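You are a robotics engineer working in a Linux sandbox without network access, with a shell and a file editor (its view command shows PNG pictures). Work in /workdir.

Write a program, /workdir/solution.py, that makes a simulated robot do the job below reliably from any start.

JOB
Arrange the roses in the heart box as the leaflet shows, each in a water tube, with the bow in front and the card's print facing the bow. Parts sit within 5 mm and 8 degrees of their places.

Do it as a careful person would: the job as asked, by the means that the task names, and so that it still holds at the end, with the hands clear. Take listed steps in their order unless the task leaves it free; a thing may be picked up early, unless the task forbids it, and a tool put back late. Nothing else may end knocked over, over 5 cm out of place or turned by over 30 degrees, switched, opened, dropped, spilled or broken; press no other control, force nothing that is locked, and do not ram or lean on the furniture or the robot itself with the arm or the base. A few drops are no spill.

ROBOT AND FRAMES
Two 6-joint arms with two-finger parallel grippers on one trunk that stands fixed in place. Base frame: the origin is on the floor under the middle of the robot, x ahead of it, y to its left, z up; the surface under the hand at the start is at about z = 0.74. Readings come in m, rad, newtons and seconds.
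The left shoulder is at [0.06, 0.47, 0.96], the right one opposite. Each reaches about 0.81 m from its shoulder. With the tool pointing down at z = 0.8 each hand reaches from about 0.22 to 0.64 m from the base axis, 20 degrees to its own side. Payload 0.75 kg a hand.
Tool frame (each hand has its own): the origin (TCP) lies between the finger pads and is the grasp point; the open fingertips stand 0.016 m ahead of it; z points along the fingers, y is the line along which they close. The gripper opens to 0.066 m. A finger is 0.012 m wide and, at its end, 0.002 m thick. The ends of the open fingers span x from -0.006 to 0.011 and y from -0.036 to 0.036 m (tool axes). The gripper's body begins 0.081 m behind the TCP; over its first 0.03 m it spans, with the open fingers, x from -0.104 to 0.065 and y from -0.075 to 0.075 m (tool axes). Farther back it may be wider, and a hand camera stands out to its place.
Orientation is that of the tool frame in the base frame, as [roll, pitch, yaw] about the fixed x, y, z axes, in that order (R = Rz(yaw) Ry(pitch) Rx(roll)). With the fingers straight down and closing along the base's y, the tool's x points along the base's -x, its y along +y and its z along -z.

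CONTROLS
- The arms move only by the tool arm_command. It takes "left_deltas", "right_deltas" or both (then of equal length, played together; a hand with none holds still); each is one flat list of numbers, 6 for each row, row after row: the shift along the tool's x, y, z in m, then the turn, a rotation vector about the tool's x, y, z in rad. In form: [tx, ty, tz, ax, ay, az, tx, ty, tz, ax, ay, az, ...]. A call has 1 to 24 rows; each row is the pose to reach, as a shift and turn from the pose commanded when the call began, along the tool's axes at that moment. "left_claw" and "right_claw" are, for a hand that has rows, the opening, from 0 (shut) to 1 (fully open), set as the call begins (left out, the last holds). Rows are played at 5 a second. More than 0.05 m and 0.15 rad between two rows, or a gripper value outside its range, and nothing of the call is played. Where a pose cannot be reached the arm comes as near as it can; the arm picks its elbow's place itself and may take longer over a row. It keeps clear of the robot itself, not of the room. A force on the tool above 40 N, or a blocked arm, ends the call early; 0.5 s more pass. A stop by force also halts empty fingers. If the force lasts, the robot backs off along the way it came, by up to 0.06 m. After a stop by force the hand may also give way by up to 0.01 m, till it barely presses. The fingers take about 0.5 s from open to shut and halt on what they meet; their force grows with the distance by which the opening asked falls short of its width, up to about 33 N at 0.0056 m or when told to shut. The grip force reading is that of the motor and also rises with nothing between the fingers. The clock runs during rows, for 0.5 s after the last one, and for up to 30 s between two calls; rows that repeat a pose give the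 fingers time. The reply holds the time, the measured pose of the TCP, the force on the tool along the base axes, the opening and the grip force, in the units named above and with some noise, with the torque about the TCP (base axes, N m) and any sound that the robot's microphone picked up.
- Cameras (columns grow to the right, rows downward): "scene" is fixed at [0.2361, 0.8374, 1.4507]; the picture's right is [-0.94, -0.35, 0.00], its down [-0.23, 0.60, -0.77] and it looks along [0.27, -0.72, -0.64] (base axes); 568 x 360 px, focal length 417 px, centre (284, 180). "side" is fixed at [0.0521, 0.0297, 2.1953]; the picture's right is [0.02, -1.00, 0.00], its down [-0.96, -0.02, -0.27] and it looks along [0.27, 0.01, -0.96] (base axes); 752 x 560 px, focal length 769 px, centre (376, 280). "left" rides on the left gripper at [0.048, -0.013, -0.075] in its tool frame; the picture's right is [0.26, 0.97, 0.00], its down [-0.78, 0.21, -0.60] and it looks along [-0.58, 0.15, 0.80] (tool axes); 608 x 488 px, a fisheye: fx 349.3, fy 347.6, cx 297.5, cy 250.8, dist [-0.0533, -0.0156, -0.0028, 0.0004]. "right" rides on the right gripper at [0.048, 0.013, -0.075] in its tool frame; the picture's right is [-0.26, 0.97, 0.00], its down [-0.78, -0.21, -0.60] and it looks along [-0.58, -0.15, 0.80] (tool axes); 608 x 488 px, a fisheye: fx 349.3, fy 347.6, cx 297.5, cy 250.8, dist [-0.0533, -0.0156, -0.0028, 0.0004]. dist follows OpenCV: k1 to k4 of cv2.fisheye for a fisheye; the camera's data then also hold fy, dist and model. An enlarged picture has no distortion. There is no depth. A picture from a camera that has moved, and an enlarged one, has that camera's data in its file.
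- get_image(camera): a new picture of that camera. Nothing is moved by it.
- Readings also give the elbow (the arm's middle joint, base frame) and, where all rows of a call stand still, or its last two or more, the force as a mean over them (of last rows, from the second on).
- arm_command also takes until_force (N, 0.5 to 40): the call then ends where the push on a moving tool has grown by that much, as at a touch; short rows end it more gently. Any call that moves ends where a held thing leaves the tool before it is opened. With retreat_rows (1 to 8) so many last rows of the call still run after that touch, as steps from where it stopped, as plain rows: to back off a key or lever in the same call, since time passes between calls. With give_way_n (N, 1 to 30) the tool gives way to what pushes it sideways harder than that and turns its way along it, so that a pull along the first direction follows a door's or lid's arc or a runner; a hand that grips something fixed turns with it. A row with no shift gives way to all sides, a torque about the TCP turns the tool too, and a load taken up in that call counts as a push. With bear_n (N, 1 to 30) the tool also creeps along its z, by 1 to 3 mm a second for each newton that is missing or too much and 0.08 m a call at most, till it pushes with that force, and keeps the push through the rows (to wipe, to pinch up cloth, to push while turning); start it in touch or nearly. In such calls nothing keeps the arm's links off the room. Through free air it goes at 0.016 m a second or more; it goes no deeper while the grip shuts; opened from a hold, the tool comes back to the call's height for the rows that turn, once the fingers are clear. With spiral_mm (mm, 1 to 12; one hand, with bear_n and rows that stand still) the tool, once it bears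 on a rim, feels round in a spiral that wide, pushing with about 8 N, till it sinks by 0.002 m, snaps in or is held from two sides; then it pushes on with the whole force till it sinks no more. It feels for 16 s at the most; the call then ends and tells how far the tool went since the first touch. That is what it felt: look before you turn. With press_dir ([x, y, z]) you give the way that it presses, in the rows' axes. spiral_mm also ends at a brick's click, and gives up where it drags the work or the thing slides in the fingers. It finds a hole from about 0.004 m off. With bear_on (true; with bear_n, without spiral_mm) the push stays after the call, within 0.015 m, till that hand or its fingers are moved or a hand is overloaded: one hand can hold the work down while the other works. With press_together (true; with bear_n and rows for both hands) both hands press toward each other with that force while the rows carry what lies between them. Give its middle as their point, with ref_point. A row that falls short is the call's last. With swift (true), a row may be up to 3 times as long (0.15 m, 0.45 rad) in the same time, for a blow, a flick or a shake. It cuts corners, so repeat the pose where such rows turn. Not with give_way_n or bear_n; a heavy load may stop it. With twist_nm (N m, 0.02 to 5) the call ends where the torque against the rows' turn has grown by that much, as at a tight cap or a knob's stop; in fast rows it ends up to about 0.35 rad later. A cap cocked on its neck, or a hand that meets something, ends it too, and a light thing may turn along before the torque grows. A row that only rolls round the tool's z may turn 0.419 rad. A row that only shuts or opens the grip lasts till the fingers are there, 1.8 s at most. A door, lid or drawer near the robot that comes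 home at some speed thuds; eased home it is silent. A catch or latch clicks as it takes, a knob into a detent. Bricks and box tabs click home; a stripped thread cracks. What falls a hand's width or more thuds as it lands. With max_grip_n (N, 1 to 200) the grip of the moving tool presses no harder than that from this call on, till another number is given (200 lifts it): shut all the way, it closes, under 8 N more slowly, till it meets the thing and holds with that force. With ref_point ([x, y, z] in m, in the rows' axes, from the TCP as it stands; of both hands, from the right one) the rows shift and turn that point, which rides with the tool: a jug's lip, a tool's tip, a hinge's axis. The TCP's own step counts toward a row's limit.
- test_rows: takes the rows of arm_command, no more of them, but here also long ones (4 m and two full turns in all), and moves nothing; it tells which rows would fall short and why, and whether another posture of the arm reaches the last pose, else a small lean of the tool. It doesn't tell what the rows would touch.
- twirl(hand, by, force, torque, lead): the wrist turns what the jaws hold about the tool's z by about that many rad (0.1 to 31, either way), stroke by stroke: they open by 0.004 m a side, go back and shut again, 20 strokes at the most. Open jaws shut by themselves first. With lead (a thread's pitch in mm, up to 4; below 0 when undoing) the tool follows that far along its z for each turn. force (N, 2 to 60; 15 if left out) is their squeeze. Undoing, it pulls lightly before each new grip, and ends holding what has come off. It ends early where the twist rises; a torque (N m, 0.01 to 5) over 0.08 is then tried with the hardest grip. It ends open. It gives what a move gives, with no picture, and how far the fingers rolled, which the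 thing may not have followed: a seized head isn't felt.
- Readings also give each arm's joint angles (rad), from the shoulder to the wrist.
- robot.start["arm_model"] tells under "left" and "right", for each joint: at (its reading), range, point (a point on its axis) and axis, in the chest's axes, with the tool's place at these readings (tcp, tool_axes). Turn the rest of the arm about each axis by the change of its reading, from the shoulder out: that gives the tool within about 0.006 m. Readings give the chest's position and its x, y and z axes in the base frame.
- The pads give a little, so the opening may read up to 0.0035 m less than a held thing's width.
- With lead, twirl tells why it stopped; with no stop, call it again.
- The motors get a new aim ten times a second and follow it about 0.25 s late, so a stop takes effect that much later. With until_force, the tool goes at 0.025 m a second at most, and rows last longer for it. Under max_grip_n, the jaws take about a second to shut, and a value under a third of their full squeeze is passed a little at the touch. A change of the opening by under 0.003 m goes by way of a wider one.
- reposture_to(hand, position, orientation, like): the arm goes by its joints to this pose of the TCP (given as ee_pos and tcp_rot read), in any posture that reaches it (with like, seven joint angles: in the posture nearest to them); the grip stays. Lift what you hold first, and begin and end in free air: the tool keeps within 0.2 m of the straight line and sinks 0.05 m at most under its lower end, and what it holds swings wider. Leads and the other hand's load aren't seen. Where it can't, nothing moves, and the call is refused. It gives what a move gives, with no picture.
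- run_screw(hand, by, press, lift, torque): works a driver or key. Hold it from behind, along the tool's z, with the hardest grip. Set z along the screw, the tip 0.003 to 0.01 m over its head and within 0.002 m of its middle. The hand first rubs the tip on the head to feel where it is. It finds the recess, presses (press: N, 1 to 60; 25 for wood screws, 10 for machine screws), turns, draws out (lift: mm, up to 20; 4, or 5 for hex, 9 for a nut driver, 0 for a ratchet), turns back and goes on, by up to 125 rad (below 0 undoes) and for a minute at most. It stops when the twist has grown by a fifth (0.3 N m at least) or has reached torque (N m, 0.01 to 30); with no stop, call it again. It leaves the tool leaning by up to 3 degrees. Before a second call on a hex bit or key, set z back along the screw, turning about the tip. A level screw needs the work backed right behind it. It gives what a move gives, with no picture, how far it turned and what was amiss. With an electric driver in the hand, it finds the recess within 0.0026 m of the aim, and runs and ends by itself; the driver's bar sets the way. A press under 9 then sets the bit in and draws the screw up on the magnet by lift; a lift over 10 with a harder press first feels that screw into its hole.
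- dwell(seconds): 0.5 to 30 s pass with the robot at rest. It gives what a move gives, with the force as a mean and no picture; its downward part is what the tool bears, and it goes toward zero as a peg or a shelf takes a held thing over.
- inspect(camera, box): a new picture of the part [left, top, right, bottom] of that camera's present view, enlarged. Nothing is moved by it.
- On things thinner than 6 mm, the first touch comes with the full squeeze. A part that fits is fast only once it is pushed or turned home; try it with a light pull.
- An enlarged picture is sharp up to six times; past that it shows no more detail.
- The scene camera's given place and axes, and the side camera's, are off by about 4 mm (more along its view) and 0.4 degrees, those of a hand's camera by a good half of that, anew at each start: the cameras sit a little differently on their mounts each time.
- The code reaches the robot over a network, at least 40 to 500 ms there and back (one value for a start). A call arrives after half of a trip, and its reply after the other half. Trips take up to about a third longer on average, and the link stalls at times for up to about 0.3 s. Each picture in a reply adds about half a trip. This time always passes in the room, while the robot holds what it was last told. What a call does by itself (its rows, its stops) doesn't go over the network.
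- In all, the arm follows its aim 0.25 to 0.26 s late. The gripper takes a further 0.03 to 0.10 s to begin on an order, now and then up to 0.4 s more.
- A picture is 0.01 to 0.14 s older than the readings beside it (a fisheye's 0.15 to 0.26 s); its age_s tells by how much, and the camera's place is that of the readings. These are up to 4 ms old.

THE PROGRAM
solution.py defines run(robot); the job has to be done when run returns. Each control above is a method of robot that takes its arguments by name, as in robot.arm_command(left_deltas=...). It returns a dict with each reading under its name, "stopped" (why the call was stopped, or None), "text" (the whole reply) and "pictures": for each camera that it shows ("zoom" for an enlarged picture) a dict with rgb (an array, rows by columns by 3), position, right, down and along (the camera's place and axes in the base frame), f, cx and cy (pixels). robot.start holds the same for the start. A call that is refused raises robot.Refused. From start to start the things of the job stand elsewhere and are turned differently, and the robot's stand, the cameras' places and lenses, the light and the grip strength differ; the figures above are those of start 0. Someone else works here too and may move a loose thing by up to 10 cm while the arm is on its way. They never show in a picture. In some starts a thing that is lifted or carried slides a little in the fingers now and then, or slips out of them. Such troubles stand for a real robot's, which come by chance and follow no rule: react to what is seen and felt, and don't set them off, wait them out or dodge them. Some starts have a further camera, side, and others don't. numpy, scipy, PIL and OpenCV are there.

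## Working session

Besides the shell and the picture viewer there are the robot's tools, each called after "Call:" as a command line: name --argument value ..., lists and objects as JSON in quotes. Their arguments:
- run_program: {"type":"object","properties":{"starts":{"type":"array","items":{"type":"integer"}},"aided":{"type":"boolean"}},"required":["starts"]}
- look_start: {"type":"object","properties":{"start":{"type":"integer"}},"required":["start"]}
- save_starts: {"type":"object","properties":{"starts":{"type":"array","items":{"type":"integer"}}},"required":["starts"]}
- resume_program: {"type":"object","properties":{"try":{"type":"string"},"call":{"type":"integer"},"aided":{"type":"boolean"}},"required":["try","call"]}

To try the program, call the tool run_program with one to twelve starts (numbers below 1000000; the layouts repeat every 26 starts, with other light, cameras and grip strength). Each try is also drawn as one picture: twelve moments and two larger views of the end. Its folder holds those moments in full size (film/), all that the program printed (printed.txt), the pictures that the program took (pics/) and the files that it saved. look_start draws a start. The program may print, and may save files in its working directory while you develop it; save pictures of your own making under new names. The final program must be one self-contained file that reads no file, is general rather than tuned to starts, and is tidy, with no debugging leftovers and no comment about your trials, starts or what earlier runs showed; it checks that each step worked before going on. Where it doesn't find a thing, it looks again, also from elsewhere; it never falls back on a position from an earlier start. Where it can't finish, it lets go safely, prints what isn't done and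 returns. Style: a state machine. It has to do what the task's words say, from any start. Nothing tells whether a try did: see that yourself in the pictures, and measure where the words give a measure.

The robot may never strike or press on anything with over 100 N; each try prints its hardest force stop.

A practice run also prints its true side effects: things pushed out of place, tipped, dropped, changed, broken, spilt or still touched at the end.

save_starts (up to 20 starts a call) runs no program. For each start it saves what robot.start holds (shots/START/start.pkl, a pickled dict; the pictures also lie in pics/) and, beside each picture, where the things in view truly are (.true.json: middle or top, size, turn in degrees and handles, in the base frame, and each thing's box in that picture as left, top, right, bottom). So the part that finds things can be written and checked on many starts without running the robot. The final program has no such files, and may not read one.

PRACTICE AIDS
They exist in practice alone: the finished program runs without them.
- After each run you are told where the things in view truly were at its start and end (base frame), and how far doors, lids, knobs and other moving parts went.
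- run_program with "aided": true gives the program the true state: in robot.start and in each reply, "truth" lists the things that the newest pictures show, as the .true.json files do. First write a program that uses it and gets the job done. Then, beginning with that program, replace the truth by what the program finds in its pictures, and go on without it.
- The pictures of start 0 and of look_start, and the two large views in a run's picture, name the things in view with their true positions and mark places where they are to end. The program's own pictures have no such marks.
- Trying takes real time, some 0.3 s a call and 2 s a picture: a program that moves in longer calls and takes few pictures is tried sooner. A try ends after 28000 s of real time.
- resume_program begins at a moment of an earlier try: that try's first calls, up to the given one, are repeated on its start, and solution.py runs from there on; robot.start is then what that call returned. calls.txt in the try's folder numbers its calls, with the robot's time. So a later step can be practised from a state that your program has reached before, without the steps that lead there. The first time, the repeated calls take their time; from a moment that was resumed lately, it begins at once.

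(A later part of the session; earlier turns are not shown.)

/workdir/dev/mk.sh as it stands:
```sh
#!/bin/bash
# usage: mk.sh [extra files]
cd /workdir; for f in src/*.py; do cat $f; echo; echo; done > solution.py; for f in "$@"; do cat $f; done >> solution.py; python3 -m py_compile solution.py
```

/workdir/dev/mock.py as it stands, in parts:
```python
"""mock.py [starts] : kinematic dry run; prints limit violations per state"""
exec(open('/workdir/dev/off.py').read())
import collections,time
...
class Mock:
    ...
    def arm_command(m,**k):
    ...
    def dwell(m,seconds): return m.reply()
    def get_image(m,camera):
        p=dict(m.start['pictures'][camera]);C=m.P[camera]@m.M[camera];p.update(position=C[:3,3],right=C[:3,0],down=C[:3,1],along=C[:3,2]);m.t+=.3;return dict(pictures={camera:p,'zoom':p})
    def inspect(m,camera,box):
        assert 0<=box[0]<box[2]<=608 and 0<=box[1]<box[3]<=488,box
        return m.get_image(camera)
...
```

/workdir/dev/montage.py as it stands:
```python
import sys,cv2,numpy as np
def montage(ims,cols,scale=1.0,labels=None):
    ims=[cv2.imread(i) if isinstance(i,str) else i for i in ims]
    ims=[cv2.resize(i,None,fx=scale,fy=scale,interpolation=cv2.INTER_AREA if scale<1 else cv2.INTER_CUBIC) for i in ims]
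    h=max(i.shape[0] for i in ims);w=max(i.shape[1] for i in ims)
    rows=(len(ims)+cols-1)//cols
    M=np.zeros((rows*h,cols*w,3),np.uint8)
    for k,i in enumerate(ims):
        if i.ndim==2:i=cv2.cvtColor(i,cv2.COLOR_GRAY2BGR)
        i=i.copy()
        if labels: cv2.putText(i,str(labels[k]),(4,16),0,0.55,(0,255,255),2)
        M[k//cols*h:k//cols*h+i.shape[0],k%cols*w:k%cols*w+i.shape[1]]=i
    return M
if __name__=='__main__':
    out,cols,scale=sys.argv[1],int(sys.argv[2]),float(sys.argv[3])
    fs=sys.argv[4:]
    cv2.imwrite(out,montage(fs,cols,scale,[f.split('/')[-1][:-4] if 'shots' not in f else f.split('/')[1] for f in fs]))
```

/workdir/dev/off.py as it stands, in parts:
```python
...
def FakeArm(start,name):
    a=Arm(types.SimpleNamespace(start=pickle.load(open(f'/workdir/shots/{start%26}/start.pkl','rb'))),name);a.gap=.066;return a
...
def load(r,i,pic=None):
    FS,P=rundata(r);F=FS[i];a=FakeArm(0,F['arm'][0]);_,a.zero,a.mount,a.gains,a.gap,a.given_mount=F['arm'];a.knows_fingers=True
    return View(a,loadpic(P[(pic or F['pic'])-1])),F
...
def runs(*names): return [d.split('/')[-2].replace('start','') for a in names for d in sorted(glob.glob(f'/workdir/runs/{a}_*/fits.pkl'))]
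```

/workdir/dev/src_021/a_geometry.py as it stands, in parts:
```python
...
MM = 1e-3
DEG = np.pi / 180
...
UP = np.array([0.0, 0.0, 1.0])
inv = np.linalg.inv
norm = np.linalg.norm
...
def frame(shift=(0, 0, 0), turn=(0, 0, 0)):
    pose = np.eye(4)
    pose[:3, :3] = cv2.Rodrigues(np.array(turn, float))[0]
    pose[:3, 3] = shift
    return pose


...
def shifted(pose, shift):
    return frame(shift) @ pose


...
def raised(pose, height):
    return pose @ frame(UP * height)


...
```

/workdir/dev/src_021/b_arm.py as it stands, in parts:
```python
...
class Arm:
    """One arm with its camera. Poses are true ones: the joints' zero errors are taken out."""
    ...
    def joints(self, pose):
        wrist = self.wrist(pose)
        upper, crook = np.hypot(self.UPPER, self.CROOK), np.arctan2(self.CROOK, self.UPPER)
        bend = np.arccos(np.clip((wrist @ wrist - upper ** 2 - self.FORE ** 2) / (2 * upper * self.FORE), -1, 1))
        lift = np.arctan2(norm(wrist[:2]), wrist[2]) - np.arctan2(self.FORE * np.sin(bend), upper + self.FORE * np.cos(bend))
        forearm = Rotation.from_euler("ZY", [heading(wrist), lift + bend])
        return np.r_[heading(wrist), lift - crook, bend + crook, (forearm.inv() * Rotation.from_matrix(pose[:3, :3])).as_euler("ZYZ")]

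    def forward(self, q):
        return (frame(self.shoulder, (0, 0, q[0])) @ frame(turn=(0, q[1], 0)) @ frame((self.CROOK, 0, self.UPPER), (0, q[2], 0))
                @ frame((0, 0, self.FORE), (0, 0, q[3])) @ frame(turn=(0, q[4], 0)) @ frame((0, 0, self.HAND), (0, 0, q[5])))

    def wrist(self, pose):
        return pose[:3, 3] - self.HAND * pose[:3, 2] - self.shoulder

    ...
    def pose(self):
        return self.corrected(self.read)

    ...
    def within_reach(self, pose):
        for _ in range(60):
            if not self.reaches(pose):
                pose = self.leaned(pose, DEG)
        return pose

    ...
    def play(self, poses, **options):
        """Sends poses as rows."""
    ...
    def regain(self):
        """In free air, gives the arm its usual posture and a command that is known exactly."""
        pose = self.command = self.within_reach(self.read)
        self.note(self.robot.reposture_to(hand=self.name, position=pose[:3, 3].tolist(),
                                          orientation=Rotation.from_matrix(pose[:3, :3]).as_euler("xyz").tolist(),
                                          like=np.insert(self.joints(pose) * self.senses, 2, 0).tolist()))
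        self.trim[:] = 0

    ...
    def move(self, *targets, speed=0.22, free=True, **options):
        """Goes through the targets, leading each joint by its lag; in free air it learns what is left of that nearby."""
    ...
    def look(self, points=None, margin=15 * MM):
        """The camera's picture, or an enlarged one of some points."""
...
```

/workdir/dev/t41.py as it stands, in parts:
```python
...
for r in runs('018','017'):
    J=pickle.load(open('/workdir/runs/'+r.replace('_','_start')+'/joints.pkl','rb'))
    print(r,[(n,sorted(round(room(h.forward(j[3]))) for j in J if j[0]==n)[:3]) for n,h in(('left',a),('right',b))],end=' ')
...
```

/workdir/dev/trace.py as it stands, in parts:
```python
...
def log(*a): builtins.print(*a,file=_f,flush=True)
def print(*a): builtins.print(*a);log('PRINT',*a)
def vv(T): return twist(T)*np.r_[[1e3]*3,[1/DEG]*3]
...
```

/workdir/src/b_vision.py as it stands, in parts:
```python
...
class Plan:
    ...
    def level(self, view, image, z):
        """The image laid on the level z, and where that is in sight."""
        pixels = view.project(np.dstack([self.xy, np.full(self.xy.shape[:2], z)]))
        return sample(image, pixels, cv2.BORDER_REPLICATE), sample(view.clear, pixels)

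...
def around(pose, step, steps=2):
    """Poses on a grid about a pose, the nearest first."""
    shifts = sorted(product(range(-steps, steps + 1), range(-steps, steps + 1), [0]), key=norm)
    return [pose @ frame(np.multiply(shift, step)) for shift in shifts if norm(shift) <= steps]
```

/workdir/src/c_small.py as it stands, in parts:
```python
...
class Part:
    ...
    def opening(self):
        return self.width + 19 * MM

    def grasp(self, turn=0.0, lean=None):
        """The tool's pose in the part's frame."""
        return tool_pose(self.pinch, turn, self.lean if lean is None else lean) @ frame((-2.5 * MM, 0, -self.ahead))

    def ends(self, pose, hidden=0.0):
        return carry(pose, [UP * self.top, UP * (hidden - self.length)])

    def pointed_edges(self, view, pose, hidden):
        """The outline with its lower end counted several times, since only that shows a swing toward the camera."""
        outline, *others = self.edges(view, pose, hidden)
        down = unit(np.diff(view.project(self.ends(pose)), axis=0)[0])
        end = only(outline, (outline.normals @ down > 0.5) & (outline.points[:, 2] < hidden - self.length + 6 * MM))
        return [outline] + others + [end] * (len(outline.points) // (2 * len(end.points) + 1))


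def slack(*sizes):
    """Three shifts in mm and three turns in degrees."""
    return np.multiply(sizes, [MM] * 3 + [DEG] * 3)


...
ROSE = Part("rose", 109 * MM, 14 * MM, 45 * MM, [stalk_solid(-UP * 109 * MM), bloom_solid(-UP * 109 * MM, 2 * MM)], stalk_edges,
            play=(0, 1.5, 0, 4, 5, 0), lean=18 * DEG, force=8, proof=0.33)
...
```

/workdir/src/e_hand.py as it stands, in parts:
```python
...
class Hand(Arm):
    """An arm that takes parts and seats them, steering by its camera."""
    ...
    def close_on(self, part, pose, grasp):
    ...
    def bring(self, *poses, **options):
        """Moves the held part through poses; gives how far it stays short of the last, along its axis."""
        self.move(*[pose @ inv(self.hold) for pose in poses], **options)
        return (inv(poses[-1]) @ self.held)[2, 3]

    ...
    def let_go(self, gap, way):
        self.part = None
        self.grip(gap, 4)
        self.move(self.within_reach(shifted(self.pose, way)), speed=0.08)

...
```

```bash
cd /workdir; ls runs/022_start246 runs/022_start246/film; sed -n 283,293p runs/022_start246/calls.txt | cut -c1-250; cat > dev/t64.py <<'E'
exec(open('/workdir/dev/off.py').read())
np.set_printoptions(precision=1)
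for r in runs('018','019','021','022'):
    J=pickle.load(open('runs/'+r.replace('_','_start')+'/joints.pkl','rb'));a=FakeArm(0,'right')
    for k,j in enumerate(J):
        if j[0]=='right' and j[4]=='rose' and J[k-1][4] is None and J[k-1][0]=='right':
            P=a.forward(J[k-1][3]);lean=np.arccos(-P[2,2])/DEG
            if lean>24:
                Q=a.forward(j[3]);C=a.forward(j[2][-1]);B=a.forward(J[k-2][3]);ax=level(P)[:3,:3]
                print(r,'lean %.0f'%lean,'wr %.3f'%norm(a.wrist(C)),'q',J[k-1][3]/DEG,'gripmove',(P-B)[:3,3]@ax*1e3,'moved',(Q-P)[:3,3]@ax*1e3,'lag mrad',(j[2][-1]-j[3])*1e3)
E
python3 dev/t64.py
```

```text
runs/022_start246:
calls.txt
film
film.png
fits.pkl
joints.pkl
log.txt
pics
printed.txt
solution.py
states.pkl

runs/022_start246/film:
00_0s.png
01_40s.png
02_92s.png
03_132s.png
04_188s.png
05_295s.png
06_405s.png
07_623s.png
08_735s.png
09_860s.png
10_1063s.png
11_1239s.png
283 438.1 s arm_command
284 439.1 s arm_command
285 439.9 s arm_command
286 440.8 s arm_command
287 443.9 s arm_command
288 445.5 s arm_command
289 446.4 s arm_command
290 447.8 s arm_command
291 448.6 s reposture_to
292 450.1 s arm_command
293 452.3 s arm_command
018_108 lean 26 wr 0.588 q [28.3 55.9 41.  -4.2 57.6  0.8] gripmove [-0.2  1.3  2.4] moved [ 0.3 -0.7 44.8] lag mrad [  2.8 -41.6 -14.4  -1.4   3.1   3.9]
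018_109 lean 29 wr 0.588 q [27.1 53.  46.3  0.  51.9  1.1] gripmove [0.1 0.2 0.7] moved [ 1.6  0.4 44.1] lag mrad [  4.  -33.  -40.8  -5.6  18.2   9. ]
018_121 lean 31 wr 0.589 q [24.  56.1 42.6  1.7 50.6 -0.3] gripmove [ 0.2  0.3 -3. ] moved [-0.5  1.4 50.8] lag mrad [ -0.6 -40.1 -18.8  -1.6   2.7  -0.1]
018_121 lean 27 wr 0.590 q [17.4 54.7 43.8  1.3 54.4 -0.1] gripmove [-2.   0.3 -2.6] moved [ 2.  -0.1 48. ] lag mrad [ -2.7 -40.3 -19.8   2.1   1.6  -1.1]
019_138 lean 45 wr 0.591 q [36.  58.8 42.1 -2.5 34.2  1.8] gripmove [-0.2  3.   1. ] moved [ 2.4 -0.5 30. ] lag mrad [  5.3 -63.7 -20.2   1.1   1.2   0. ]
019_141 lean 26 wr 0.590 q [ 17.1  56.9  39.8  15.2  61.3 -34.4] gripmove [ 0.3 -0.  -3.9] moved [ 0.2  1.3 50.8] lag mrad [ -2.7 -42.7 -14.8   4.2  -1.3  -1.8]
019_142 lean 34 wr 0.589 q [25.  55.6 45.3  0.8 45.3  0.4] gripmove [ 0.7 -0.6 -2.8] moved [-1.  -0.2 48.5] lag mrad [ -2.1 -41.4 -21.9  -1.2   5.3   5.6]
019_142 lean 37 wr 0.588 q [ 39.4  59.3  40.4 -23.4  49.2  41.2] gripmove [-0.7  0.9 -6.6] moved [ 0.4 -1.3 51.9] lag mrad [  3.6 -45.9 -11.4  -6.7  -4.    1.5]
021_212 lean 30 wr 0.590 q [ 32.   55.8  42.  -17.9  56.7  34.4] gripmove [-0.7  0.5  3.3] moved [-1.9 -0.5 41.5] lag mrad [  0.9 -56.7  11.3  -4.1 -12.7   2.1]
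021_213 lean 29 wr 0.589 q [ 23.7  56.5  39.6  13.9  58.5 -30.8] gripmove [-0.7  1.5 -0.4] moved [ 0.4 -1.2 49.8] lag mrad [  2.2 -37.3 -19.2  -0.3   6.6   6.4]
021_216 lean 45 wr 0.591 q [36.  59.1 41.8 -2.4 34.5  1.5] gripmove [-0.1  0.4 -3.1] moved [ 6.4  1.5 11.8] lag mrad [  3.  -84.3 -34.6  -1.4   2.9  -7. ]
021_216 lean 25 wr 0.588 q [39.4 52.8 45.8 -3.  56.6  1.8] gripmove [-0.5 -0.1  4.9] moved [-0.7  0.6 47.2] lag mrad [ -1.8 -39.7 -10.4  -0.8  -3.9   4.4]
021_216 lean 38 wr 0.591 q [44.8 56.2 42.5 -2.2 43.6  1.1] gripmove [-3.6  0.2  8.3] moved [ 3.   0.3 36.1] lag mrad [  0.5 -44.3 -21.3  -0.9   5.8   0.1]
021_216 lean 33 wr 0.590 q [30.1 57.7 39.6 -2.7 49.8  1.9] gripmove [-1.7 -0.3 -0.6] moved [ 1.3  1.1 46. ] lag mrad [  0.3 -42.7 -21.1  -5.    1.6   5.2]
021_219 lean 26 wr 0.590 q [ 17.   57.1  39.7  15.6  61.4 -33.4] gripmove [ 0.3 -0.4 -5.2] moved [-0.4  0.8 54.6] lag mrad [ -1.6 -34.9 -26.7  -1.7  12.3   4.7]
021_220 lean 34 wr 0.590 q [25.3 57.6 41.5 -0.  47.2  1.8] gripmove [ 0.4  4.7 -2.9] moved [ 2.5 -1.4 22.2] lag mrad [  7.6 -88.5  -3.2   0.7  -9.6   1.6]
021_220 lean 38 wr 0.591 q [ 39.6  59.7  38.1 -22.9  50.7  41. ] gripmove [-2.   2.9  2.1] moved [ 1.2 -3.7 44.9] lag mrad [  2.1 -51.4  -2.9  -0.6  -9.   -1.4]
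022_225 lean 35 wr 0.590 q [ 28.7  56.4  43.5 -20.8  49.9  40.6] gripmove [-0.5  0.4  0. ] moved [ 0.5 -1.7 45.9] lag mrad [  1.8 -45.3 -15.6  -0.4   1.9  -7.2]
022_225 lean 28 wr 0.587 q [16.9 54.5 43.6  2.2 54.3  0.6] gripmove [0.7 0.1 1. ] moved [-0.6  0.8 49.2] lag mrad [ -0.3 -37.9 -11.6   1.2   4.    2.3]
022_239 lean 29 wr 0.589 q [ 23.2  55.4  42.8  14.4  56.5 -32.1] gripmove [ 0.5 -0.3 -2.1] moved [-0.3 -0.3 47.8] lag mrad [  1.6 -42.5 -18.8   2.8   4.6   0. ]
022_242 lean 44 wr 0.591 q [35.7 59.  42.6 -2.  34.   0.7] gripmove [ 0.8 -0.2 -4.9] moved [-1.5  1.5 53.1] lag mrad [ -1.7 -41.9 -13.   -2.   -2.    2.9]
022_242 lean 38 wr 0.584 q [44.6 54.7 47.4 -1.8 39.6  0.8] gripmove [ 1.6 -0.1  1.2] moved [-2.2  1.4 47.8] lag mrad [ -2.1 -44.8  -8.4  -1.1  -4.2   0.8]
022_242 lean 36 wr 0.586 q [29.6 55.  47.1 -1.7 42.1  0.8] gripmove [ 0.4  0.3 -6.1] moved [-0.7 -0.2 51.1] lag mrad [ -1.2 -42.6 -19.1  -2.6   3.    4.6]
022_246 lean 33 wr 0.590 q [25.1 57.3 41.5  0.9 48.   0. ] gripmove [ 0.2 -1.3 -1.9] moved [ 4.7  1.8 12.4] lag mrad [ -0.6 -84.7 -37.9  -3.5  16.2  -3. ]
022_246 lean 39 wr 0.590 q [ 39.9  57.1  43.7 -24.9  47.1  42.7] gripmove [-1.5  3.6  2.5] moved [ 0.1 -2.  45.6] lag mrad [  5.1 -46.8  -7.4  -2.5  -5.5   3.5]
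```

```bash
cd /workdir; cat dev/resume.py; cat > dev/h4.py <<'E'

_note=Arm.note;_LAST={}
def _n(s,reply):
    _LAST.update(reply);_note(s,reply)
Arm.note=_n
def _rep(s,pose,tag,pic=False):
    np.set_printoptions(precision=2)
    log('   X',tag,'held',vv(inv(pose)@s.held).round(1),'F',np.array(_LAST['right_contact_force'])@pose[:3,:3],'T',np.array(_LAST['right_ft_torque'])@pose[:3,:3],'lag',((s.joints(s.command)-s.joints(s.read))*1e3).round(),'gap',s.gap,_LAST['right_finger_force'])
    if pic: s.look(ROSE.ends(pose,30*MM),25*MM);s.robot.get_image(camera='scene')
def _take(s,part,pose,grasp,draw):
    s.move(raised(pose, 22 * MM) @ grasp, pose @ grasp, speed=0.06, **s.opening(part.opening))
    s.close_on(part, pose, grasp);_rep(s,pose,'gripped',1)
    s.move(s.within_reach(raised(pose,draw)@grasp),speed=.06,free=False);_rep(s,pose,'drawn',1)
    for k in range(3): s.play([s.command]*5);_rep(s,pose,'wait')
    z=(inv(pose)@s.held)[2,3]
    s.bring(raised(pose,z-3*MM),speed=.06,free=False);_rep(s,pose,'back',1)
    for k in range(8):
        s.bring(raised(pose,z+k*5*MM),speed=.03,free=False);_rep(s,pose,'step %d'%k,k%3==1)
    raise RuntimeError('end')
Hand.take=_take
E
python3 dev/resume.py 022_246 276; dev/mk.sh dev/trace.py dev/h4.py dev/_resume.py
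```

```text
"""resume.py RUN_START CALL [state] -> dev/_resume.py"""
import sys,pickle,base64,zlib
S=pickle.load(open('/workdir/runs/'+sys.argv[1].replace('_','_start',1)+'/states.pkl','rb'));c=int(sys.argv[2]);n,b=S[c]
if len(sys.argv)>3: n=sys.argv[3]
open('/workdir/dev/_resume.py','w').write(f'''
import base64,zlib
_S['call']={c}
Job.__init__=lambda s,r:_restore(s,r,zlib.decompress(base64.b64decode({base64.b64encode(zlib.compress(b))!r})))
Job.survey=Job.{n}
''')
```

Call:
resume_program --try "022_start246" --call 276

```text
start 246: the program ran to its end; ended at 458 s after 33 calls; force stops 0; side effects: heart rose is still touched; picture: runs/023_start246/film.png
truly, at the start (base frame, m): heart box middle [0.617, 0.131, 0.783], turned -97.0 degrees; tube insert middle [0.641, 0.408, 0.765], turned -87.0 degrees; capped water tube middle [0.384, 0.202, 0.785], turned -90.0 degrees; short red rose middle [0.611, -0.149, 0.81], turned -108.0 degrees; capped water tube middle [0.384, 0.154, 0.785], turned -90.0 degrees; short pink rose middle [0.558, -0.05, 0.81], turned -61.0 degrees; capped water tube middle [0.384, 0.106, 0.785], turned -90.0 degrees; short pink rose middle [0.686, -0.174, 0.81], turned -14.0 degrees; capped water tube middle [0.384, 0.058, 0.785], turned -90.0 degrees; short white rose middle [0.511, -0.201, 0.81], turned 33.0 degrees; capped water tube middle [0.432, 0.202, 0.785], turned -90.0 degrees; short red rose middle [0.587, -0.225, 0.81], turned 80.0 degrees; capped water tube middle [0.432, 0.154, 0.785], turned -90.0 degrees; short red rose middle [0.536, -0.125, 0.81], turned 127.0 degrees; capped water tube middle [0.432, 0.106, 0.785], turned -90.0 degrees; short red rose middle [0.662, -0.251, 0.81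], turned 174.0 degrees
truly, at the end (base frame, m): heart box middle [0.545, 0.486, 0.783], turned -91.0 degrees; tube insert middle [0.544, 0.486, 0.769], turned -91.0 degrees; capped water tube middle [0.619, 0.446, 0.784], turned -41.0 degrees; short red rose middle [0.611, -0.149, 0.81], turned -108.0 degrees; capped water tube middle [0.62, 0.524, 0.784], turned -46.0 degrees; short pink rose middle [0.558, -0.05, 0.81], turned -61.0 degrees; capped water tube middle [0.58, 0.408, 0.784], turned -45.0 degrees; short pink rose middle [0.687, -0.169, 0.899], turned -16.0 degrees; capped water tube middle [0.582, 0.563, 0.784], turned -47.0 degrees; short white rose middle [0.581, 0.486, 0.815], turned -23.0 degrees; capped water tube middle [0.581, 0.486, 0.784], turned -80.0 degrees; short red rose middle [0.587, -0.225, 0.81], turned 80.0 degrees; capped water tube middle [0.542, 0.447, 0.784], turned -46.0 degrees; short red rose middle [0.536, -0.125, 0.81], turned 127.0 degrees; capped water tube middle [0.542, 0.525, 0.784], turned -45.0 degrees; short red rose middle [0.662, -0.251, 0.81], turned 174.0 degrees
```

```bash
cd /workdir; cut -c1-220 runs/023_start246/log.txt | grep -v "   move"
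```

```text
STATE take_rose rose 2 (pink) t=0 call 277 cpu 1 MB 102
    fit#0 recognise rose rack sup 0.98 n 90 [0.4 1.  2.3 0.  0.  0.1]
    fit#1 recognise rose rack sup 0.98 n 90 [0.4 1.  2.3 0.  0.  0.1]
    fit#2 bloom pink sup 0.94 n 9 [ 0.  0.  0.  0.  0. -0.]
    fit#3 find_standing sup 0.79 n 82 [ 2.  -5.5  0.   0.1 -0.1 -0. ]
    settle [ 0.1  0.  -0.   0.  -0.1 -0. ]
    grip 43.4
   X gripped held [-0.  -3.7  0.   0.   0.   0. ] F [-3.84 -0.58  2.3 ] T [-0.13 -0.04 -0.01] lag [  9.  -7. -18.  -1.   8.   4.] gap 0.0434 5.7
   X drawn held [ 0.1  0.6 51.5  0.4 -0.4  0.2] F [ 1.11  0.46 -5.5 ] T [-0.03 -0.26 -0.01] lag [  3. -31. -39.  -1.  15.   3.] gap 0.0434 6.4
   X wait held [ 0.4  0.7 52.8  0.4 -0.4  0.2] F [ 0.63 -0.08 -6.2 ] T [-0.08 -0.25 -0.01] lag [  3. -31. -35.  -1.  12.   2.] gap 0.0434 6.3
   X wait held [ 0.4  1.  53.8  0.4 -0.5  0.2] F [ 1.62 -0.56 -4.4 ] T [-0.07 -0.2   0.01] lag [  3. -29. -37.  -1.  14.   2.] gap 0.0434 6.7
   X wait held [ 0.8  1.  54.8  0.4 -0.6  0.1] F [ 2.77 -0.02 -4.4 ] T [-0.1  -0.18  0.02] lag [  3. -29. -33.  -0.  13.   0.] gap 0.0434 6.9
   X back held [-0.7 -1.3 50.7 -0.2 -0.2  0.1] F [ 1.4  -1.01  1.1 ] T [0.03 0.22 0.  ] lag [  3.   2. -38.  -1.  16.   7.] gap 0.0434 6.6
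   X step 0 held [-1.5 -0.  50.3 -0.1  0.2  0.1] F [-12.34  -0.66  -1.2 ] T [-0.01 -0.26  0.  ] lag [  3.  -1. -41.   3.  15.   6.] gap 0.0434 6.9
   X step 1 held [-2.2 -0.  54.2 -0.1  0.3  0.1] F [-19.72  -0.07  -3.1 ] T [-0.03 -0.27 -0.01] lag [  3.   2. -49.   2.  18.   6.] gap 0.0434 6.8
   X step 2 held [-0.9  0.  62.9 -0.1  0.2  0.1] F [-21.07   0.59  -2.1 ] T [-0.06 -0.25 -0.02] lag [  3.  -4. -25.   2.   3.   5.] gap 0.0434 6.4
   X step 3 held [-0.   0.2 67.  -0.1  0.2  0.1] F [-17.84  -0.09  -1.9 ] T [-0.05 -0.23  0.  ] lag [  3. -11. -16.   2.  -0.   5.] gap 0.0434 6.6
   X step 4 held [ 1.2  0.8 76.7  0.  -0.3 -0. ] F [-1.65 -0.87 -6.2 ] T [-0.06 -0.26  0.01] lag [  2. -46.  -7.   2.  -2.   1.] gap 0.0434 7.1
   X step 5 held [ 0.6  1.4 82.5  0.3 -0.3  0.1] F [ 0.98  0.64 -5.1 ] T [-0.07 -0.28 -0.02] lag [ -2. -43. -11.  -5.  -3.  -0.] gap 0.0434 7.0
   X step 6 held [ 0.5  0.1 83.   0.2  0.1 -0.1] F [-20.48  -0.48  -4.1 ] T [ 0.06 -0.23  0.04] lag [ -1. -13.  -7.  -6.  -5.   2.] gap 0.0434 7.0
   X step 7 held [ 0.7 -0.8 89.3 -0.  -0.2 -0.1] F [ 7.51  0.12 -4.1 ] T [-0.05 -0.24  0.  ] lag [ -1. -43. -19.  -3.   5.  -3.] gap 0.0434 6.9
CRASH t recent call last):
  File "solution.py", line 1905, in run
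    try: _run(_Robot(robot));log('END t=%.0f'%_S['t'])
         ~~~~^^^^^^^^^^^^^^^
  File "solution.py", line 1806, in run
    Job(robot).run()
    ~~~~~~~~~~~~~~^^
  File "solution.py", line 1342, in run
    state = state() if visits[state, len(self.steps)] <= 5 else self.give_up()
            ~~~~~^^
  File "solution.py", line 1892, in g
    try: r=f(s)
           ~^^^
  File "solution.py", line 1661, in take_rose
    right.take(ROSE, find_standing(view, rose), grasp, 46 * MM)
    ~~~~~~~~~~^^^^^^^^^^^^^^^^^^^^^^^^^^^^^^^^^^^^^^^^^^^^^^^^^
  File "solution.py", line 1930, in _take
    raise RuntimeError('end')
RuntimeError: end
```

```bash
cd /workdir; cat > solution.py <<'E'
def run(robot):
    f=open('log.txt','w')
    def rep(tag,r): print(tag,*[(k[6:],r[k]) for k in r if k.startswith('right_')],file=f,flush=True)
    rep('start',robot.start)
    def pics():
        r=robot.get_image(camera='right');robot.inspect(camera='right',box=[230,20,430,220]);r=robot.get_image(camera='scene')
        print([(t['name'],t['centre'],t['tilt']) for t in r['truth'] if 'rose' in t['name']],file=f)
    pics()
    rep('dwell',robot.dwell(seconds=2))
    rep('open',robot.arm_command(right_deltas=[0,0,0,0,0,0]*2));pics()
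E
```

```text
(no output)
```

Call:
resume_program --try "022_start246" --call 287 --aided true

```text
start 246: the program ran to its end; ended at 449 s after 8 calls; force stops 0; side effects: heart rose is still touched; picture: runs/024_start246/film.png
truly, at the start (base frame, m): heart box middle [0.617, 0.131, 0.783], turned -97.0 degrees; tube insert middle [0.641, 0.408, 0.765], turned -87.0 degrees; capped water tube middle [0.384, 0.202, 0.785], turned -90.0 degrees; short red rose middle [0.611, -0.149, 0.81], turned -108.0 degrees; capped water tube middle [0.384, 0.154, 0.785], turned -90.0 degrees; short pink rose middle [0.558, -0.05, 0.81], turned -61.0 degrees; capped water tube middle [0.384, 0.106, 0.785], turned -90.0 degrees; short pink rose middle [0.686, -0.174, 0.81], turned -14.0 degrees; capped water tube middle [0.384, 0.058, 0.785], turned -90.0 degrees; short white rose middle [0.511, -0.201, 0.81], turned 33.0 degrees; capped water tube middle [0.432, 0.202, 0.785], turned -90.0 degrees; short red rose middle [0.587, -0.225, 0.81], turned 80.0 degrees; capped water tube middle [0.432, 0.154, 0.785], turned -90.0 degrees; short red rose middle [0.536, -0.125, 0.81], turned 127.0 degrees; capped water tube middle [0.432, 0.106, 0.785], turned -90.0 degrees; short red rose middle [0.662, -0.251, 0.81], turned 174.0 degrees
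truly, at the end (base frame, m): heart box middle [0.545, 0.486, 0.783], turned -91.0 degrees; tube insert middle [0.544, 0.486, 0.769], turned -91.0 degrees; capped water tube middle [0.619, 0.446, 0.784], turned -41.0 degrees; short red rose middle [0.611, -0.149, 0.81], turned -108.0 degrees; capped water tube middle [0.62, 0.524, 0.784], turned -46.0 degrees; short pink rose middle [0.558, -0.05, 0.81], turned -61.0 degrees; capped water tube middle [0.58, 0.408, 0.784], turned -45.0 degrees; short pink rose middle [0.686, -0.173, 0.81], turned -15.0 degrees; capped water tube middle [0.582, 0.563, 0.784], turned -47.0 degrees; short white rose middle [0.581, 0.486, 0.815], turned -23.0 degrees; capped water tube middle [0.581, 0.486, 0.784], turned -80.0 degrees; short red rose middle [0.587, -0.225, 0.81], turned 80.0 degrees; capped water tube middle [0.542, 0.447, 0.784], turned -46.0 degrees; short red rose middle [0.536, -0.125, 0.81], turned 127.0 degrees; capped water tube middle [0.542, 0.525, 0.784], turned -45.0 degrees; short red rose middle [0.662, -0.251, 0.81], turned 174.0 degrees
```

```bash
cd /workdir; cat runs/024_start246/log.txt; ls runs/024_start246/pics; python3 dev/montage.py out/a.png 3 1 $(ls runs/024_start246/pics/*.png | tail -3)
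```

```text
start ('ee_pos', [0.6842, -0.175, 0.8588]) ('tcp_rot', [3.122, 0.579, -2.717]) ('contact_force', [7.8, 3.8, 4.1]) ('mean force', [5.26, 2.25, 3.47]) ('ft_torque', [-0.22, 0.21, 0.04]) ('finger_gap', 0.0446) ('finger_force', 6.6) ('joint angles', [0.438, 1.0, 0.0, 0.724, 0.017, 0.838, -0.002]) ('elbow', [0.3179, -0.3489, 1.0722])
[('short red rose', [0.611, -0.149, 0.81], 1), ('short pink rose', [0.558, -0.05, 0.81], 1), ('short pink rose', [0.686, -0.173, 0.81], 2), ('short white rose', [0.581, 0.486, 0.815], 1), ('short red rose', [0.587, -0.225, 0.81], 1), ('short red rose', [0.536, -0.125, 0.81], 1), ('short red rose', [0.662, -0.251, 0.81], 1)]
dwell ('ee_pos', [0.6842, -0.1749, 0.8587]) ('tcp_rot', [3.121, 0.579, -2.717]) ('contact_force', [6.4, 2.7, 4.1]) ('mean force', [6.42, 2.86, 4.28]) ('ft_torque', [-0.19, 0.19, -0.01]) ('finger_gap', 0.0446) ('finger_force', 6.8) ('joint angles', [0.438, 1.0, 0.0, 0.726, 0.017, 0.838, -0.002]) ('elbow', [0.3179, -0.3489, 1.0722])
open ('ee_pos', [0.6842, -0.1749, 0.8587]) ('tcp_rot', [3.121, 0.579, -2.717]) ('contact_force', [5.6, 2.7, 4.7]) ('mean force', [5.86, 2.42, 4.29]) ('ft_torque', [-0.2, 0.18, 0.0]) ('finger_gap', 0.0446) ('finger_force', 7.0) ('joint angles', [0.438, 1.0, 0.0, 0.726, 0.017, 0.838, -0.002]) ('elbow', [0.3179, -0.3489, 1.0722])
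[('short red rose', [0.611, -0.149, 0.81], 1), ('short pink rose', [0.558, -0.05, 0.81], 1), ('short pink rose', [0.686, -0.173, 0.81], 2), ('short white rose', [0.581, 0.486, 0.815], 1), ('short red rose', [0.587, -0.225, 0.81], 1), ('short red rose', [0.536, -0.125, 0.81], 1), ('short red rose', [0.662, -0.251, 0.81], 1)]
331_right.json
331_right.png
332_zoom.json
332_zoom.png
333_scene.json
333_scene.png
336_right.json
336_right.png
337_zoom.json
337_zoom.png
338_scene.json
338_scene.png
```

Call:
resume_program --try "022_start246" --call 288 --aided true

```text
start 246: the program ran to its end; ended at 451 s after 8 calls; force stops 0; side effects: heart rose is still touched; picture: runs/025_start246/film.png
truly, at the start (base frame, m): heart box middle [0.617, 0.131, 0.783], turned -97.0 degrees; tube insert middle [0.641, 0.408, 0.765], turned -87.0 degrees; capped water tube middle [0.384, 0.202, 0.785], turned -90.0 degrees; short red rose middle [0.611, -0.149, 0.81], turned -108.0 degrees; capped water tube middle [0.384, 0.154, 0.785], turned -90.0 degrees; short pink rose middle [0.558, -0.05, 0.81], turned -61.0 degrees; capped water tube middle [0.384, 0.106, 0.785], turned -90.0 degrees; short pink rose middle [0.686, -0.174, 0.81], turned -14.0 degrees; capped water tube middle [0.384, 0.058, 0.785], turned -90.0 degrees; short white rose middle [0.511, -0.201, 0.81], turned 33.0 degrees; capped water tube middle [0.432, 0.202, 0.785], turned -90.0 degrees; short red rose middle [0.587, -0.225, 0.81], turned 80.0 degrees; capped water tube middle [0.432, 0.154, 0.785], turned -90.0 degrees; short red rose middle [0.536, -0.125, 0.81], turned 127.0 degrees; capped water tube middle [0.432, 0.106, 0.785], turned -90.0 degrees; short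 red rose middle [0.662, -0.251, 0.81], turned 174.0 degrees
truly, at the end (base frame, m): heart box middle [0.545, 0.486, 0.783], turned -91.0 degrees; tube insert middle [0.544, 0.486, 0.769], turned -91.0 degrees; capped water tube middle [0.619, 0.446, 0.784], turned -41.0 degrees; short red rose middle [0.61, -0.149, 0.81], turned -108.0 degrees; capped water tube middle [0.62, 0.524, 0.784], turned -46.0 degrees; short pink rose middle [0.56, -0.05, 0.81], turned -61.0 degrees; capped water tube middle [0.58, 0.408, 0.784], turned -45.0 degrees; short pink rose middle [0.685, -0.175, 0.823], turned -15.0 degrees; capped water tube middle [0.582, 0.563, 0.784], turned -47.0 degrees; short white rose middle [0.581, 0.486, 0.815], turned -23.0 degrees; capped water tube middle [0.581, 0.486, 0.784], turned -80.0 degrees; short red rose middle [0.586, -0.225, 0.81], turned 80.0 degrees; capped water tube middle [0.542, 0.447, 0.784], turned -46.0 degrees; short red rose middle [0.535, -0.125, 0.81], turned 127.0 degrees; capped water tube middle [0.542, 0.525, 0.784], turned -45.0 degrees; short red rose middle [0.661, -0.251, 0.81], turned 174.0 degrees
```

```bash
cd /workdir; cat runs/025_start246/log.txt; python3 dev/montage.py out/a.png 3 0.8 $(ls runs/024_start246/pics/*.png | head -3) $(ls runs/025_start246/pics/*.png | head -3)
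```

```text
start ('ee_pos', [0.6808, -0.1784, 0.8715]) ('tcp_rot', [3.124, 0.55, -2.716]) ('contact_force', [28.5, 13.8, -12.5]) ('ft_torque', [0.13, -0.11, -0.01]) ('finger_gap', 0.0446) ('finger_force', 6.8) ('joint angles', [0.436, 0.99, 0.0, 0.691, 0.014, 0.911, -0.002]) ('elbow', [0.317, -0.3499, 1.075])
[('short red rose', [0.61, -0.149, 0.81], 1), ('short pink rose', [0.56, -0.05, 0.81], 1), ('short pink rose', [0.685, -0.175, 0.823], 2), ('short white rose', [0.581, 0.486, 0.815], 1), ('short red rose', [0.586, -0.225, 0.81], 1), ('short red rose', [0.535, -0.125, 0.81], 1), ('short red rose', [0.661, -0.251, 0.81], 1)]
dwell ('ee_pos', [0.6807, -0.1781, 0.873]) ('tcp_rot', [3.122, 0.55, -2.717]) ('contact_force', [-12.3, -5.7, -0.6]) ('mean force', [-12.93, -5.96, -1.47]) ('ft_torque', [0.03, -0.25, -0.03]) ('finger_gap', 0.0446) ('finger_force', 6.2) ('joint angles', [0.435, 0.99, 0.0, 0.688, 0.017, 0.916, -0.002]) ('elbow', [0.317, -0.3499, 1.075])
open ('ee_pos', [0.6808, -0.1781, 0.8731]) ('tcp_rot', [3.122, 0.55, -2.717]) ('contact_force', [-11.1, -5.7, -0.5]) ('mean force', [-11.56, -5.21, -1.22]) ('ft_torque', [0.04, -0.21, -0.03]) ('finger_gap', 0.0446) ('finger_force', 6.4) ('joint angles', [0.435, 0.99, 0.0, 0.688, 0.017, 0.916, -0.002]) ('elbow', [0.317, -0.3499, 1.075])
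[('short red rose', [0.61, -0.149, 0.81], 1), ('short pink rose', [0.56, -0.05, 0.81], 1), ('short pink rose', [0.685, -0.175, 0.823], 2), ('short white rose', [0.581, 0.486, 0.815], 1), ('short red rose', [0.586, -0.225, 0.81], 1), ('short red rose', [0.535, -0.125, 0.81], 1), ('short red rose', [0.661, -0.251, 0.81], 1)]
```

```bash
cd /workdir; cat > dev/h4.py <<'E'

def _take(s,part,pose,grasp,draw):
    rng=np.random.default_rng(1);P0=pose
    for k in range(48):
        b=(0,.15,.3)[k%3]
        view = s.look(ROSE.ends(P0, 40 * MM), 40 * MM)
        f=_best(lambda p: ROSE.pointed_edges(view, p, 41 * MM), around(P0, 4 * MM), slack(4, 4, 0, 0, 0, 0))
        if f.support>.7: P0=f.pose
        off=np.array([(0,0),(-3,0),(3,0),(0,4),(0,-4),(0,0),(-3,3),(0,0)][k//3%8])
        pose=P0@frame((*off*MM,0))
        s.move(raised(pose, 22 * MM) @ grasp, pose @ grasp, speed=0.06, **s.opening(part.opening))
        s.close_on(part, pose, grasp);draw=30*MM
        out=b*draw*pose[:3,:2]@grasp[:2,2]
        s.move(s.within_reach(shifted(raised(pose,draw),out)@grasp),speed=.06,free=False)
        log('X',b,off,vv(inv(pose)@s.held).round(1),((s.joints(s.command)-s.joints(s.read))*1e3).round(),round(f.support,2))
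        try:
            s.bring(raised(pose,3*MM),speed=.04,free=False)
        except Trouble as t: log('X stop')
        s.let_go(part.opening,UP*35*MM);s.regain();s.move(raised(P0,60*MM)@grasp);s.move(raised(P0,35*MM)@grasp)
    raise RuntimeError('end')
Hand.take=_take
E
dev/mk.sh dev/trace.py dev/h4.py dev/_resume.py
```

```text
(no output)
```

Call:
resume_program --try "022_start246" --call 276

```text
start 246: the program ran to its end; ended at 1561 s after 800 calls; force stops 0; side effects: none; picture: runs/026_start246/film.png
truly, at the start (base frame, m): heart box middle [0.617, 0.131, 0.783], turned -97.0 degrees; tube insert middle [0.641, 0.408, 0.765], turned -87.0 degrees; capped water tube middle [0.384, 0.202, 0.785], turned -90.0 degrees; short red rose middle [0.611, -0.149, 0.81], turned -108.0 degrees; capped water tube middle [0.384, 0.154, 0.785], turned -90.0 degrees; short pink rose middle [0.558, -0.05, 0.81], turned -61.0 degrees; capped water tube middle [0.384, 0.106, 0.785], turned -90.0 degrees; short pink rose middle [0.686, -0.174, 0.81], turned -14.0 degrees; capped water tube middle [0.384, 0.058, 0.785], turned -90.0 degrees; short white rose middle [0.511, -0.201, 0.81], turned 33.0 degrees; capped water tube middle [0.432, 0.202, 0.785], turned -90.0 degrees; short red rose middle [0.587, -0.225, 0.81], turned 80.0 degrees; capped water tube middle [0.432, 0.154, 0.785], turned -90.0 degrees; short red rose middle [0.536, -0.125, 0.81], turned 127.0 degrees; capped water tube middle [0.432, 0.106, 0.785], turned -90.0 degrees; short red rose middle [0.662, -0.251, 0.81], turned 174.0 degrees
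truly, at the end (base frame, m): heart box middle [0.545, 0.486, 0.783], turned -91.0 degrees; tube insert middle [0.544, 0.486, 0.769], turned -91.0 degrees; capped water tube middle [0.619, 0.446, 0.784], turned -41.0 degrees; short red rose middle [0.61, -0.148, 0.81], turned -107.0 degrees; capped water tube middle [0.62, 0.524, 0.784], turned -46.0 degrees; short pink rose middle [0.559, -0.048, 0.81], turned -66.0 degrees; capped water tube middle [0.58, 0.408, 0.784], turned -45.0 degrees; short pink rose middle [0.649, -0.185, 0.828], turned -65.0 degrees; capped water tube middle [0.582, 0.563, 0.784], turned -47.0 degrees; short white rose middle [0.581, 0.486, 0.815], turned -23.0 degrees; capped water tube middle [0.581, 0.486, 0.784], turned -80.0 degrees; short red rose middle [0.585, -0.227, 0.81], turned 84.0 degrees; capped water tube middle [0.542, 0.447, 0.784], turned -46.0 degrees; short red rose middle [0.536, -0.125, 0.81], turned 127.0 degrees; capped water tube middle [0.542, 0.525, 0.784], turned -45.0 degrees; short red rose middle [0.663, -0.251, 0.81], turned 174.0 degrees
```

```bash
cd /workdir; grep "^X" runs/026_start246/log.txt | tr -s ' '; tail -2 runs/026_start246/log.txt
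```

```text
X 0 [0 0] [-2.4 -0.5 20.8 0.1 0.7 -0.2] [ 4. -35. -39. -3. 19. 1.] 0.79
X 0.15 [0 0] [ 4.9 0.8 35.8 -0.2 -1.5 0.5] [ -0. -44. -12. -4. 0. 3.] 0.98
X 0.3 [0 0] [ 5.2 0.5 33.1 0.5 -2.1 -0.5] [ 0. -42. -22. 0. 2. 2.] 0.98
X 0 [-3 0] [-0.8 -0.2 30.5 0.1 -0. -0.3] [ -3. -46. -15. -4. 0. -1.] 0.98
X 0.15 [-3 0] [ 2.2 0.9 30.1 -0.1 0. 0.4] [ -4. -45. -15. 6. -2. -4.] 0.88
X 0.3 [-3 0] [ 5.3 -0.1 31.3 -0.1 -0.8 0.5] [ -2. -48. -1. -2. -12. 2.] 0.89
X 0 [3 0] [ 0.5 0.8 37.9 -0.6 -1.5 0.3] [ 0. -36. -25. 2. 5. -3.] 0.99
X 0.15 [3 0] [ 3.3 0.1 31.3 -0.1 -1.8 -0.6] [ -1. -50. -8. -0. -7. -2.] 0.75
X 0.3 [3 0] [ 2.4 0.2 17.3 0.1 -1.9 0.2] [ 2. -48. -10. 5. -5. -3.] 0.77
X 0 [0 4] [ 0.5 -1.2 35.6 0.4 -1.6 0.4] [ 5. -38. -24. -2. 7. -1.] 0.96
X 0.15 [0 4] [ 1.4 -0.7 33.6 0. -1.1 0.2] [ 3. -37. -25. 4. 2. -3.] 0.72
X 0.3 [0 4] [ 5.1 -1. 36.5 0.1 -2. 0.4] [ 5. -47. -5. -1. -11. 0.] 0.81
X 0 [ 0 -4] [ 2.6 -0.8 33.8 -0. -1.6 -0.5] [ -3. -35. -20. 1. 6. -0.] 0.81
X 0.15 [ 0 -4] [ 2. -1.7 36.5 -0.1 -1.7 0.2] [ -0. -31. -40. -3. 14. 3.] 0.78
X 0.3 [ 0 -4] [ 5.7 0.3 30.8 0.1 -2.2 0.1] [ 3. -49. -3. 2. -9. -0.] 0.74
X 0 [0 0] [ 1.7 0.4 42. -0. -1.1 -0. ] [ 1. -34. -25. -1. 8. 2.] 0.72
X 0.15 [0 0] [ 3.3 0.2 28.4 0.3 -0.7 -0. ] [ 3. -49. -8. -0. -8. 4.] 0.84
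X 0.3 [0 0] [ 4.6 0. 33.9 0.1 -2. -0. ] [ -3. -44. -11. 3. -7. -4.] 0.84
X 0 [-3 3] [ 1.7 0.5 37. 0.3 -0.6 0.5] [ 2. -42. -16. -2. -0. 4.] 0.91
X 0.15 [-3 3] [ 4. -0.6 30.3 -0. -0.3 -0.3] [ 3. -54. 1. -0. -8. 1.] 0.74
X 0.3 [-3 3] [ 5. 0.1 35.6 0.2 -0.9 -0.3] [ 1. -47. -11. 6. -3. -4.] 0.78
X 0 [0 0] [ 0.9 0.9 39. -0.1 -1.5 0.3] [ 2. -41. -15. -5. 3. 4.] 0.73
X stop
X 0 [0 0] [ 0.6 -0.4 33.8 0.5 -0.4 0.3] [ 4. -46. -7. -1. -6. 0.] 0.49
X 0.15 [0 0] [ 1.4 -0.3 40.3 0.3 -0.5 0.1] [ 3. -34. -20. 3. -1. 1.] 0.44
X 0.3 [0 0] [ 2.8 -0.9 32.6 -0.1 -0.2 -0.1] [ 2. -4. -27. 7. 9. -1.] 0.56
X 0 [-3 0] [-0.7 -0.9 35. 0.1 -0. -0.1] [ 4. -40. -24. -2. 5. 5.] 0.45
X 0.15 [-3 0] [ 3.5 -0.6 38.1 0.1 -0.9 -0.6] [ 4. -44. -14. -3. -0. -1.] 0.84
X 0.3 [-3 0] [ 0.3 0.4 20.6 0.1 -0.1 0. ] [ 1. -38. -31. 1. 11. 5.] 0.51
X 0 [3 0] [ 4. -0.1 36.3 -0.2 -3. -0.1] [ 2. -51. 14. -2. -15. 2.] 0.15
X 0.15 [3 0] [ 0.8 1.1 29.9 0.5 -2. 0. ] [ -3. -42. -12. 1. 6. 1.] 0.43
X 0.3 [3 0] [ 4.3 -0.3 32.3 0.3 -3. -0.1] [ 4. -54. 8. -0. -13. 2.] 0.0
X 0 [0 4] [ 0.7 -1.8 33.6 -0.2 -1.3 -0.1] [ 6. -39. -18. -2. 5. 1.] 0.0
X 0.15 [0 4] [ 2.7 -1.4 35.8 0.1 -1.1 0.2] [ 5. -47. -10. -2. -4. -4.] 0.75
X 0.3 [0 4] [ 3.9 -0.5 35.5 0.3 -2.5 0.1] [ 3. -44. -15. 2. -3. -4.] 0.55
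X 0 [ 0 -4] [ 0.9 0.3 33.5 0.3 -1.7 -0.5] [ -3. -43. -15. 4. 3. -0.] 0.57
X 0.15 [ 0 -4] [ 4.2 -0.8 33.6 -0. -1.3 -0.5] [ 3. -53. 4. -1. -10. -2.] 0.47
X 0.3 [ 0 -4] [ 4.1 -0.5 38.3 -0.2 -2.5 0. ] [ 4. -29. -34. -2. 9. 5.] 0.49
X 0 [0 0] [-0.3 0.3 32.8 0.2 -1. -0.1] [ 2. -47. -12. 0. -3. 2.] 0.4
X 0.15 [0 0] [ 3.7 -0.6 38. 0.2 -1.8 0. ] [ -1. -40. -14. 2. -0. -3.] 0.49
X 0.3 [0 0] [ 4.6 -1.3 39. 0.2 -2.2 -0. ] [ 0. -52. 10. 2. -18. -2.] 0.58
X 0 [-3 3] [ 1.3 -0.4 27.6 -0.2 0.1 -0.3] [ 3. -48. -7. -1. -1. -3.] 0.75
X 0.15 [-3 3] [-1.8 -1.1 21.5 0.2 1. 0.3] [ 4. -3. -26. 3. 6. -3.] 0.0
X 0.3 [-3 3] [ 5.1 -0.2 36.6 0.1 -1.5 0.5] [ 2. -48. -7. 5. -6. -4.] 0.55
X 0 [0 0] [ 1.9 1.1 36.4 0.5 -1.7 0.3] [ 2. -41. -16. -2. -0. 4.] 0.61
X 0.15 [0 0] [ 2.8 -0.9 40.4 0.1 -2.2 0.2] [ 4. -33. -25. 1. 8. 0.] 0.5
X 0.3 [0 0] [ 0.1 0.1 24.2 0.2 -1.1 0.5] [ -3. -46. -10. 1. -5. 1.] 0.36
X 0 [0 0] [-0. -0.3 27.3 -0.2 -0.9 -0.1] [ 3. -43. -18. -3. 6. 1.] 0.67
X 0.15 [0 0] [ 0.3 0.1 27.4 -0.3 -0.7 0. ] [ 2. -44. -18. -1. 3. -0.] 0.42
X 0.3 [0 0] [ 4.9 0.9 36.5 0.4 -2.2 -0.1] [ 2. -51. -1. 1. -9. 3.] 0.47
X 0 [-3 0] [ 1.7 -0.1 37.2 0. -0.4 0.1] [ -1. -43. -7. -6. -6. 6.] 0.53
X 0.15 [-3 0] [ 0.8 0.7 25.4 -0.4 0.9 0. ] [ 0. -18. 0. 1. -10. -4.] 0.4
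X 0.3 [-3 0] [ 3. 0.5 29.7 0.4 -0.7 0.5] [ -2. -51. 4. -2. -15. 4.] 0.49
X 0 [3 0] [ 1. -0.2 32.6 -0.2 -1.9 0.3] [ 2. -50. 5. -2. -12. 2.] 0.55
X 0.15 [3 0] [ 0.8 0.1 28.7 -0. -1.5 0. ] [ 0. -45. -8. -4. -7. 5.] 0.58
X 0.3 [3 0] [ 3.9 0.4 33.5 0.4 -3.2 0. ] [ 1. -45. -8. -2. -4. 4.] 0.46
X 0 [0 4] [ 1.5 -1.5 27.7 -0. -1. -0.2] [ 5. -41. -18. -3. 2. 3.] 0.57
X 0.15 [0 4] [ 2.6 -0.9 35. 0.1 -0.9 0.3] [ 4. -55. 13. 5. -17. -2.] 0.7
X 0.3 [0 4] [ 2.4 -1. 25.7 0.3 -1.6 0.4] [ 5. -40. -20. 1. 7. 1.] 0.44
X 0 [ 0 -4] [-0.6 -0.2 27.8 -0.2 -0.7 0.1] [ -3. -38. -24. -1. 4. -4.] 0.68
X 0.15 [ 0 -4] [ 2.3 0.1 27.9 0.2 -1. -0.5] [ -2. -48. -8. -5. -4. -2.] 0.64
X 0.3 [ 0 -4] [ 4.4 0.5 34.7 -0.1 -2.2 -0.3] [ -3. -44. -16. -4. -3. 3.] 0.9
X 0 [0 0] [-0.5 1. 31.5 -0. -0.7 -0. ] [ -4. -48. -9. 4. -4. -7.] 0.72
X 0.15 [0 0] [ 1.3 0.8 36.1 0.1 -1.3 0. ] [ -0. -43. -16. -4. -4. 4.] 0.0
X 0.3 [0 0] [ 0.6 1.1 29.5 0.2 -1.6 -0.1] [ 3. -46. -16. -2. -3. 6.] 0.46
X 0 [-3 3] [ 0.8 -1.2 35.9 -0.2 -0.1 0.2] [ 4. -47. -6. -0. -5. -2.] 0.0
X 0.15 [-3 3] [ 2.2 -0.3 33.7 -0.1 -1.6 -0.2] [ 3. -38. -22. 0. 3. -3.] 0.54
X 0.3 [-3 3] [ 2.1 -1.8 30.1 0.3 -0.6 -0. ] [ 6. -54. 2. 3. -10. 3.] 0.0
X 0 [0 0] [-0.6 0.5 22. 0.1 -0.5 -0.6] [ 3. -41. -21. -5. 3. 1.] 0.36
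X 0.15 [0 0] [ 1.4 0.4 35.7 0.6 -1.1 -0.2] [ -2. -47. -9. -2. -5. -2.] 0.45
X 0.3 [0 0] [ 2.9 -0.6 34.6 0.3 -2.2 -0.3] [ -2. -40. -23. 1. 3. 0.] 0.43
RuntimeError: end
```

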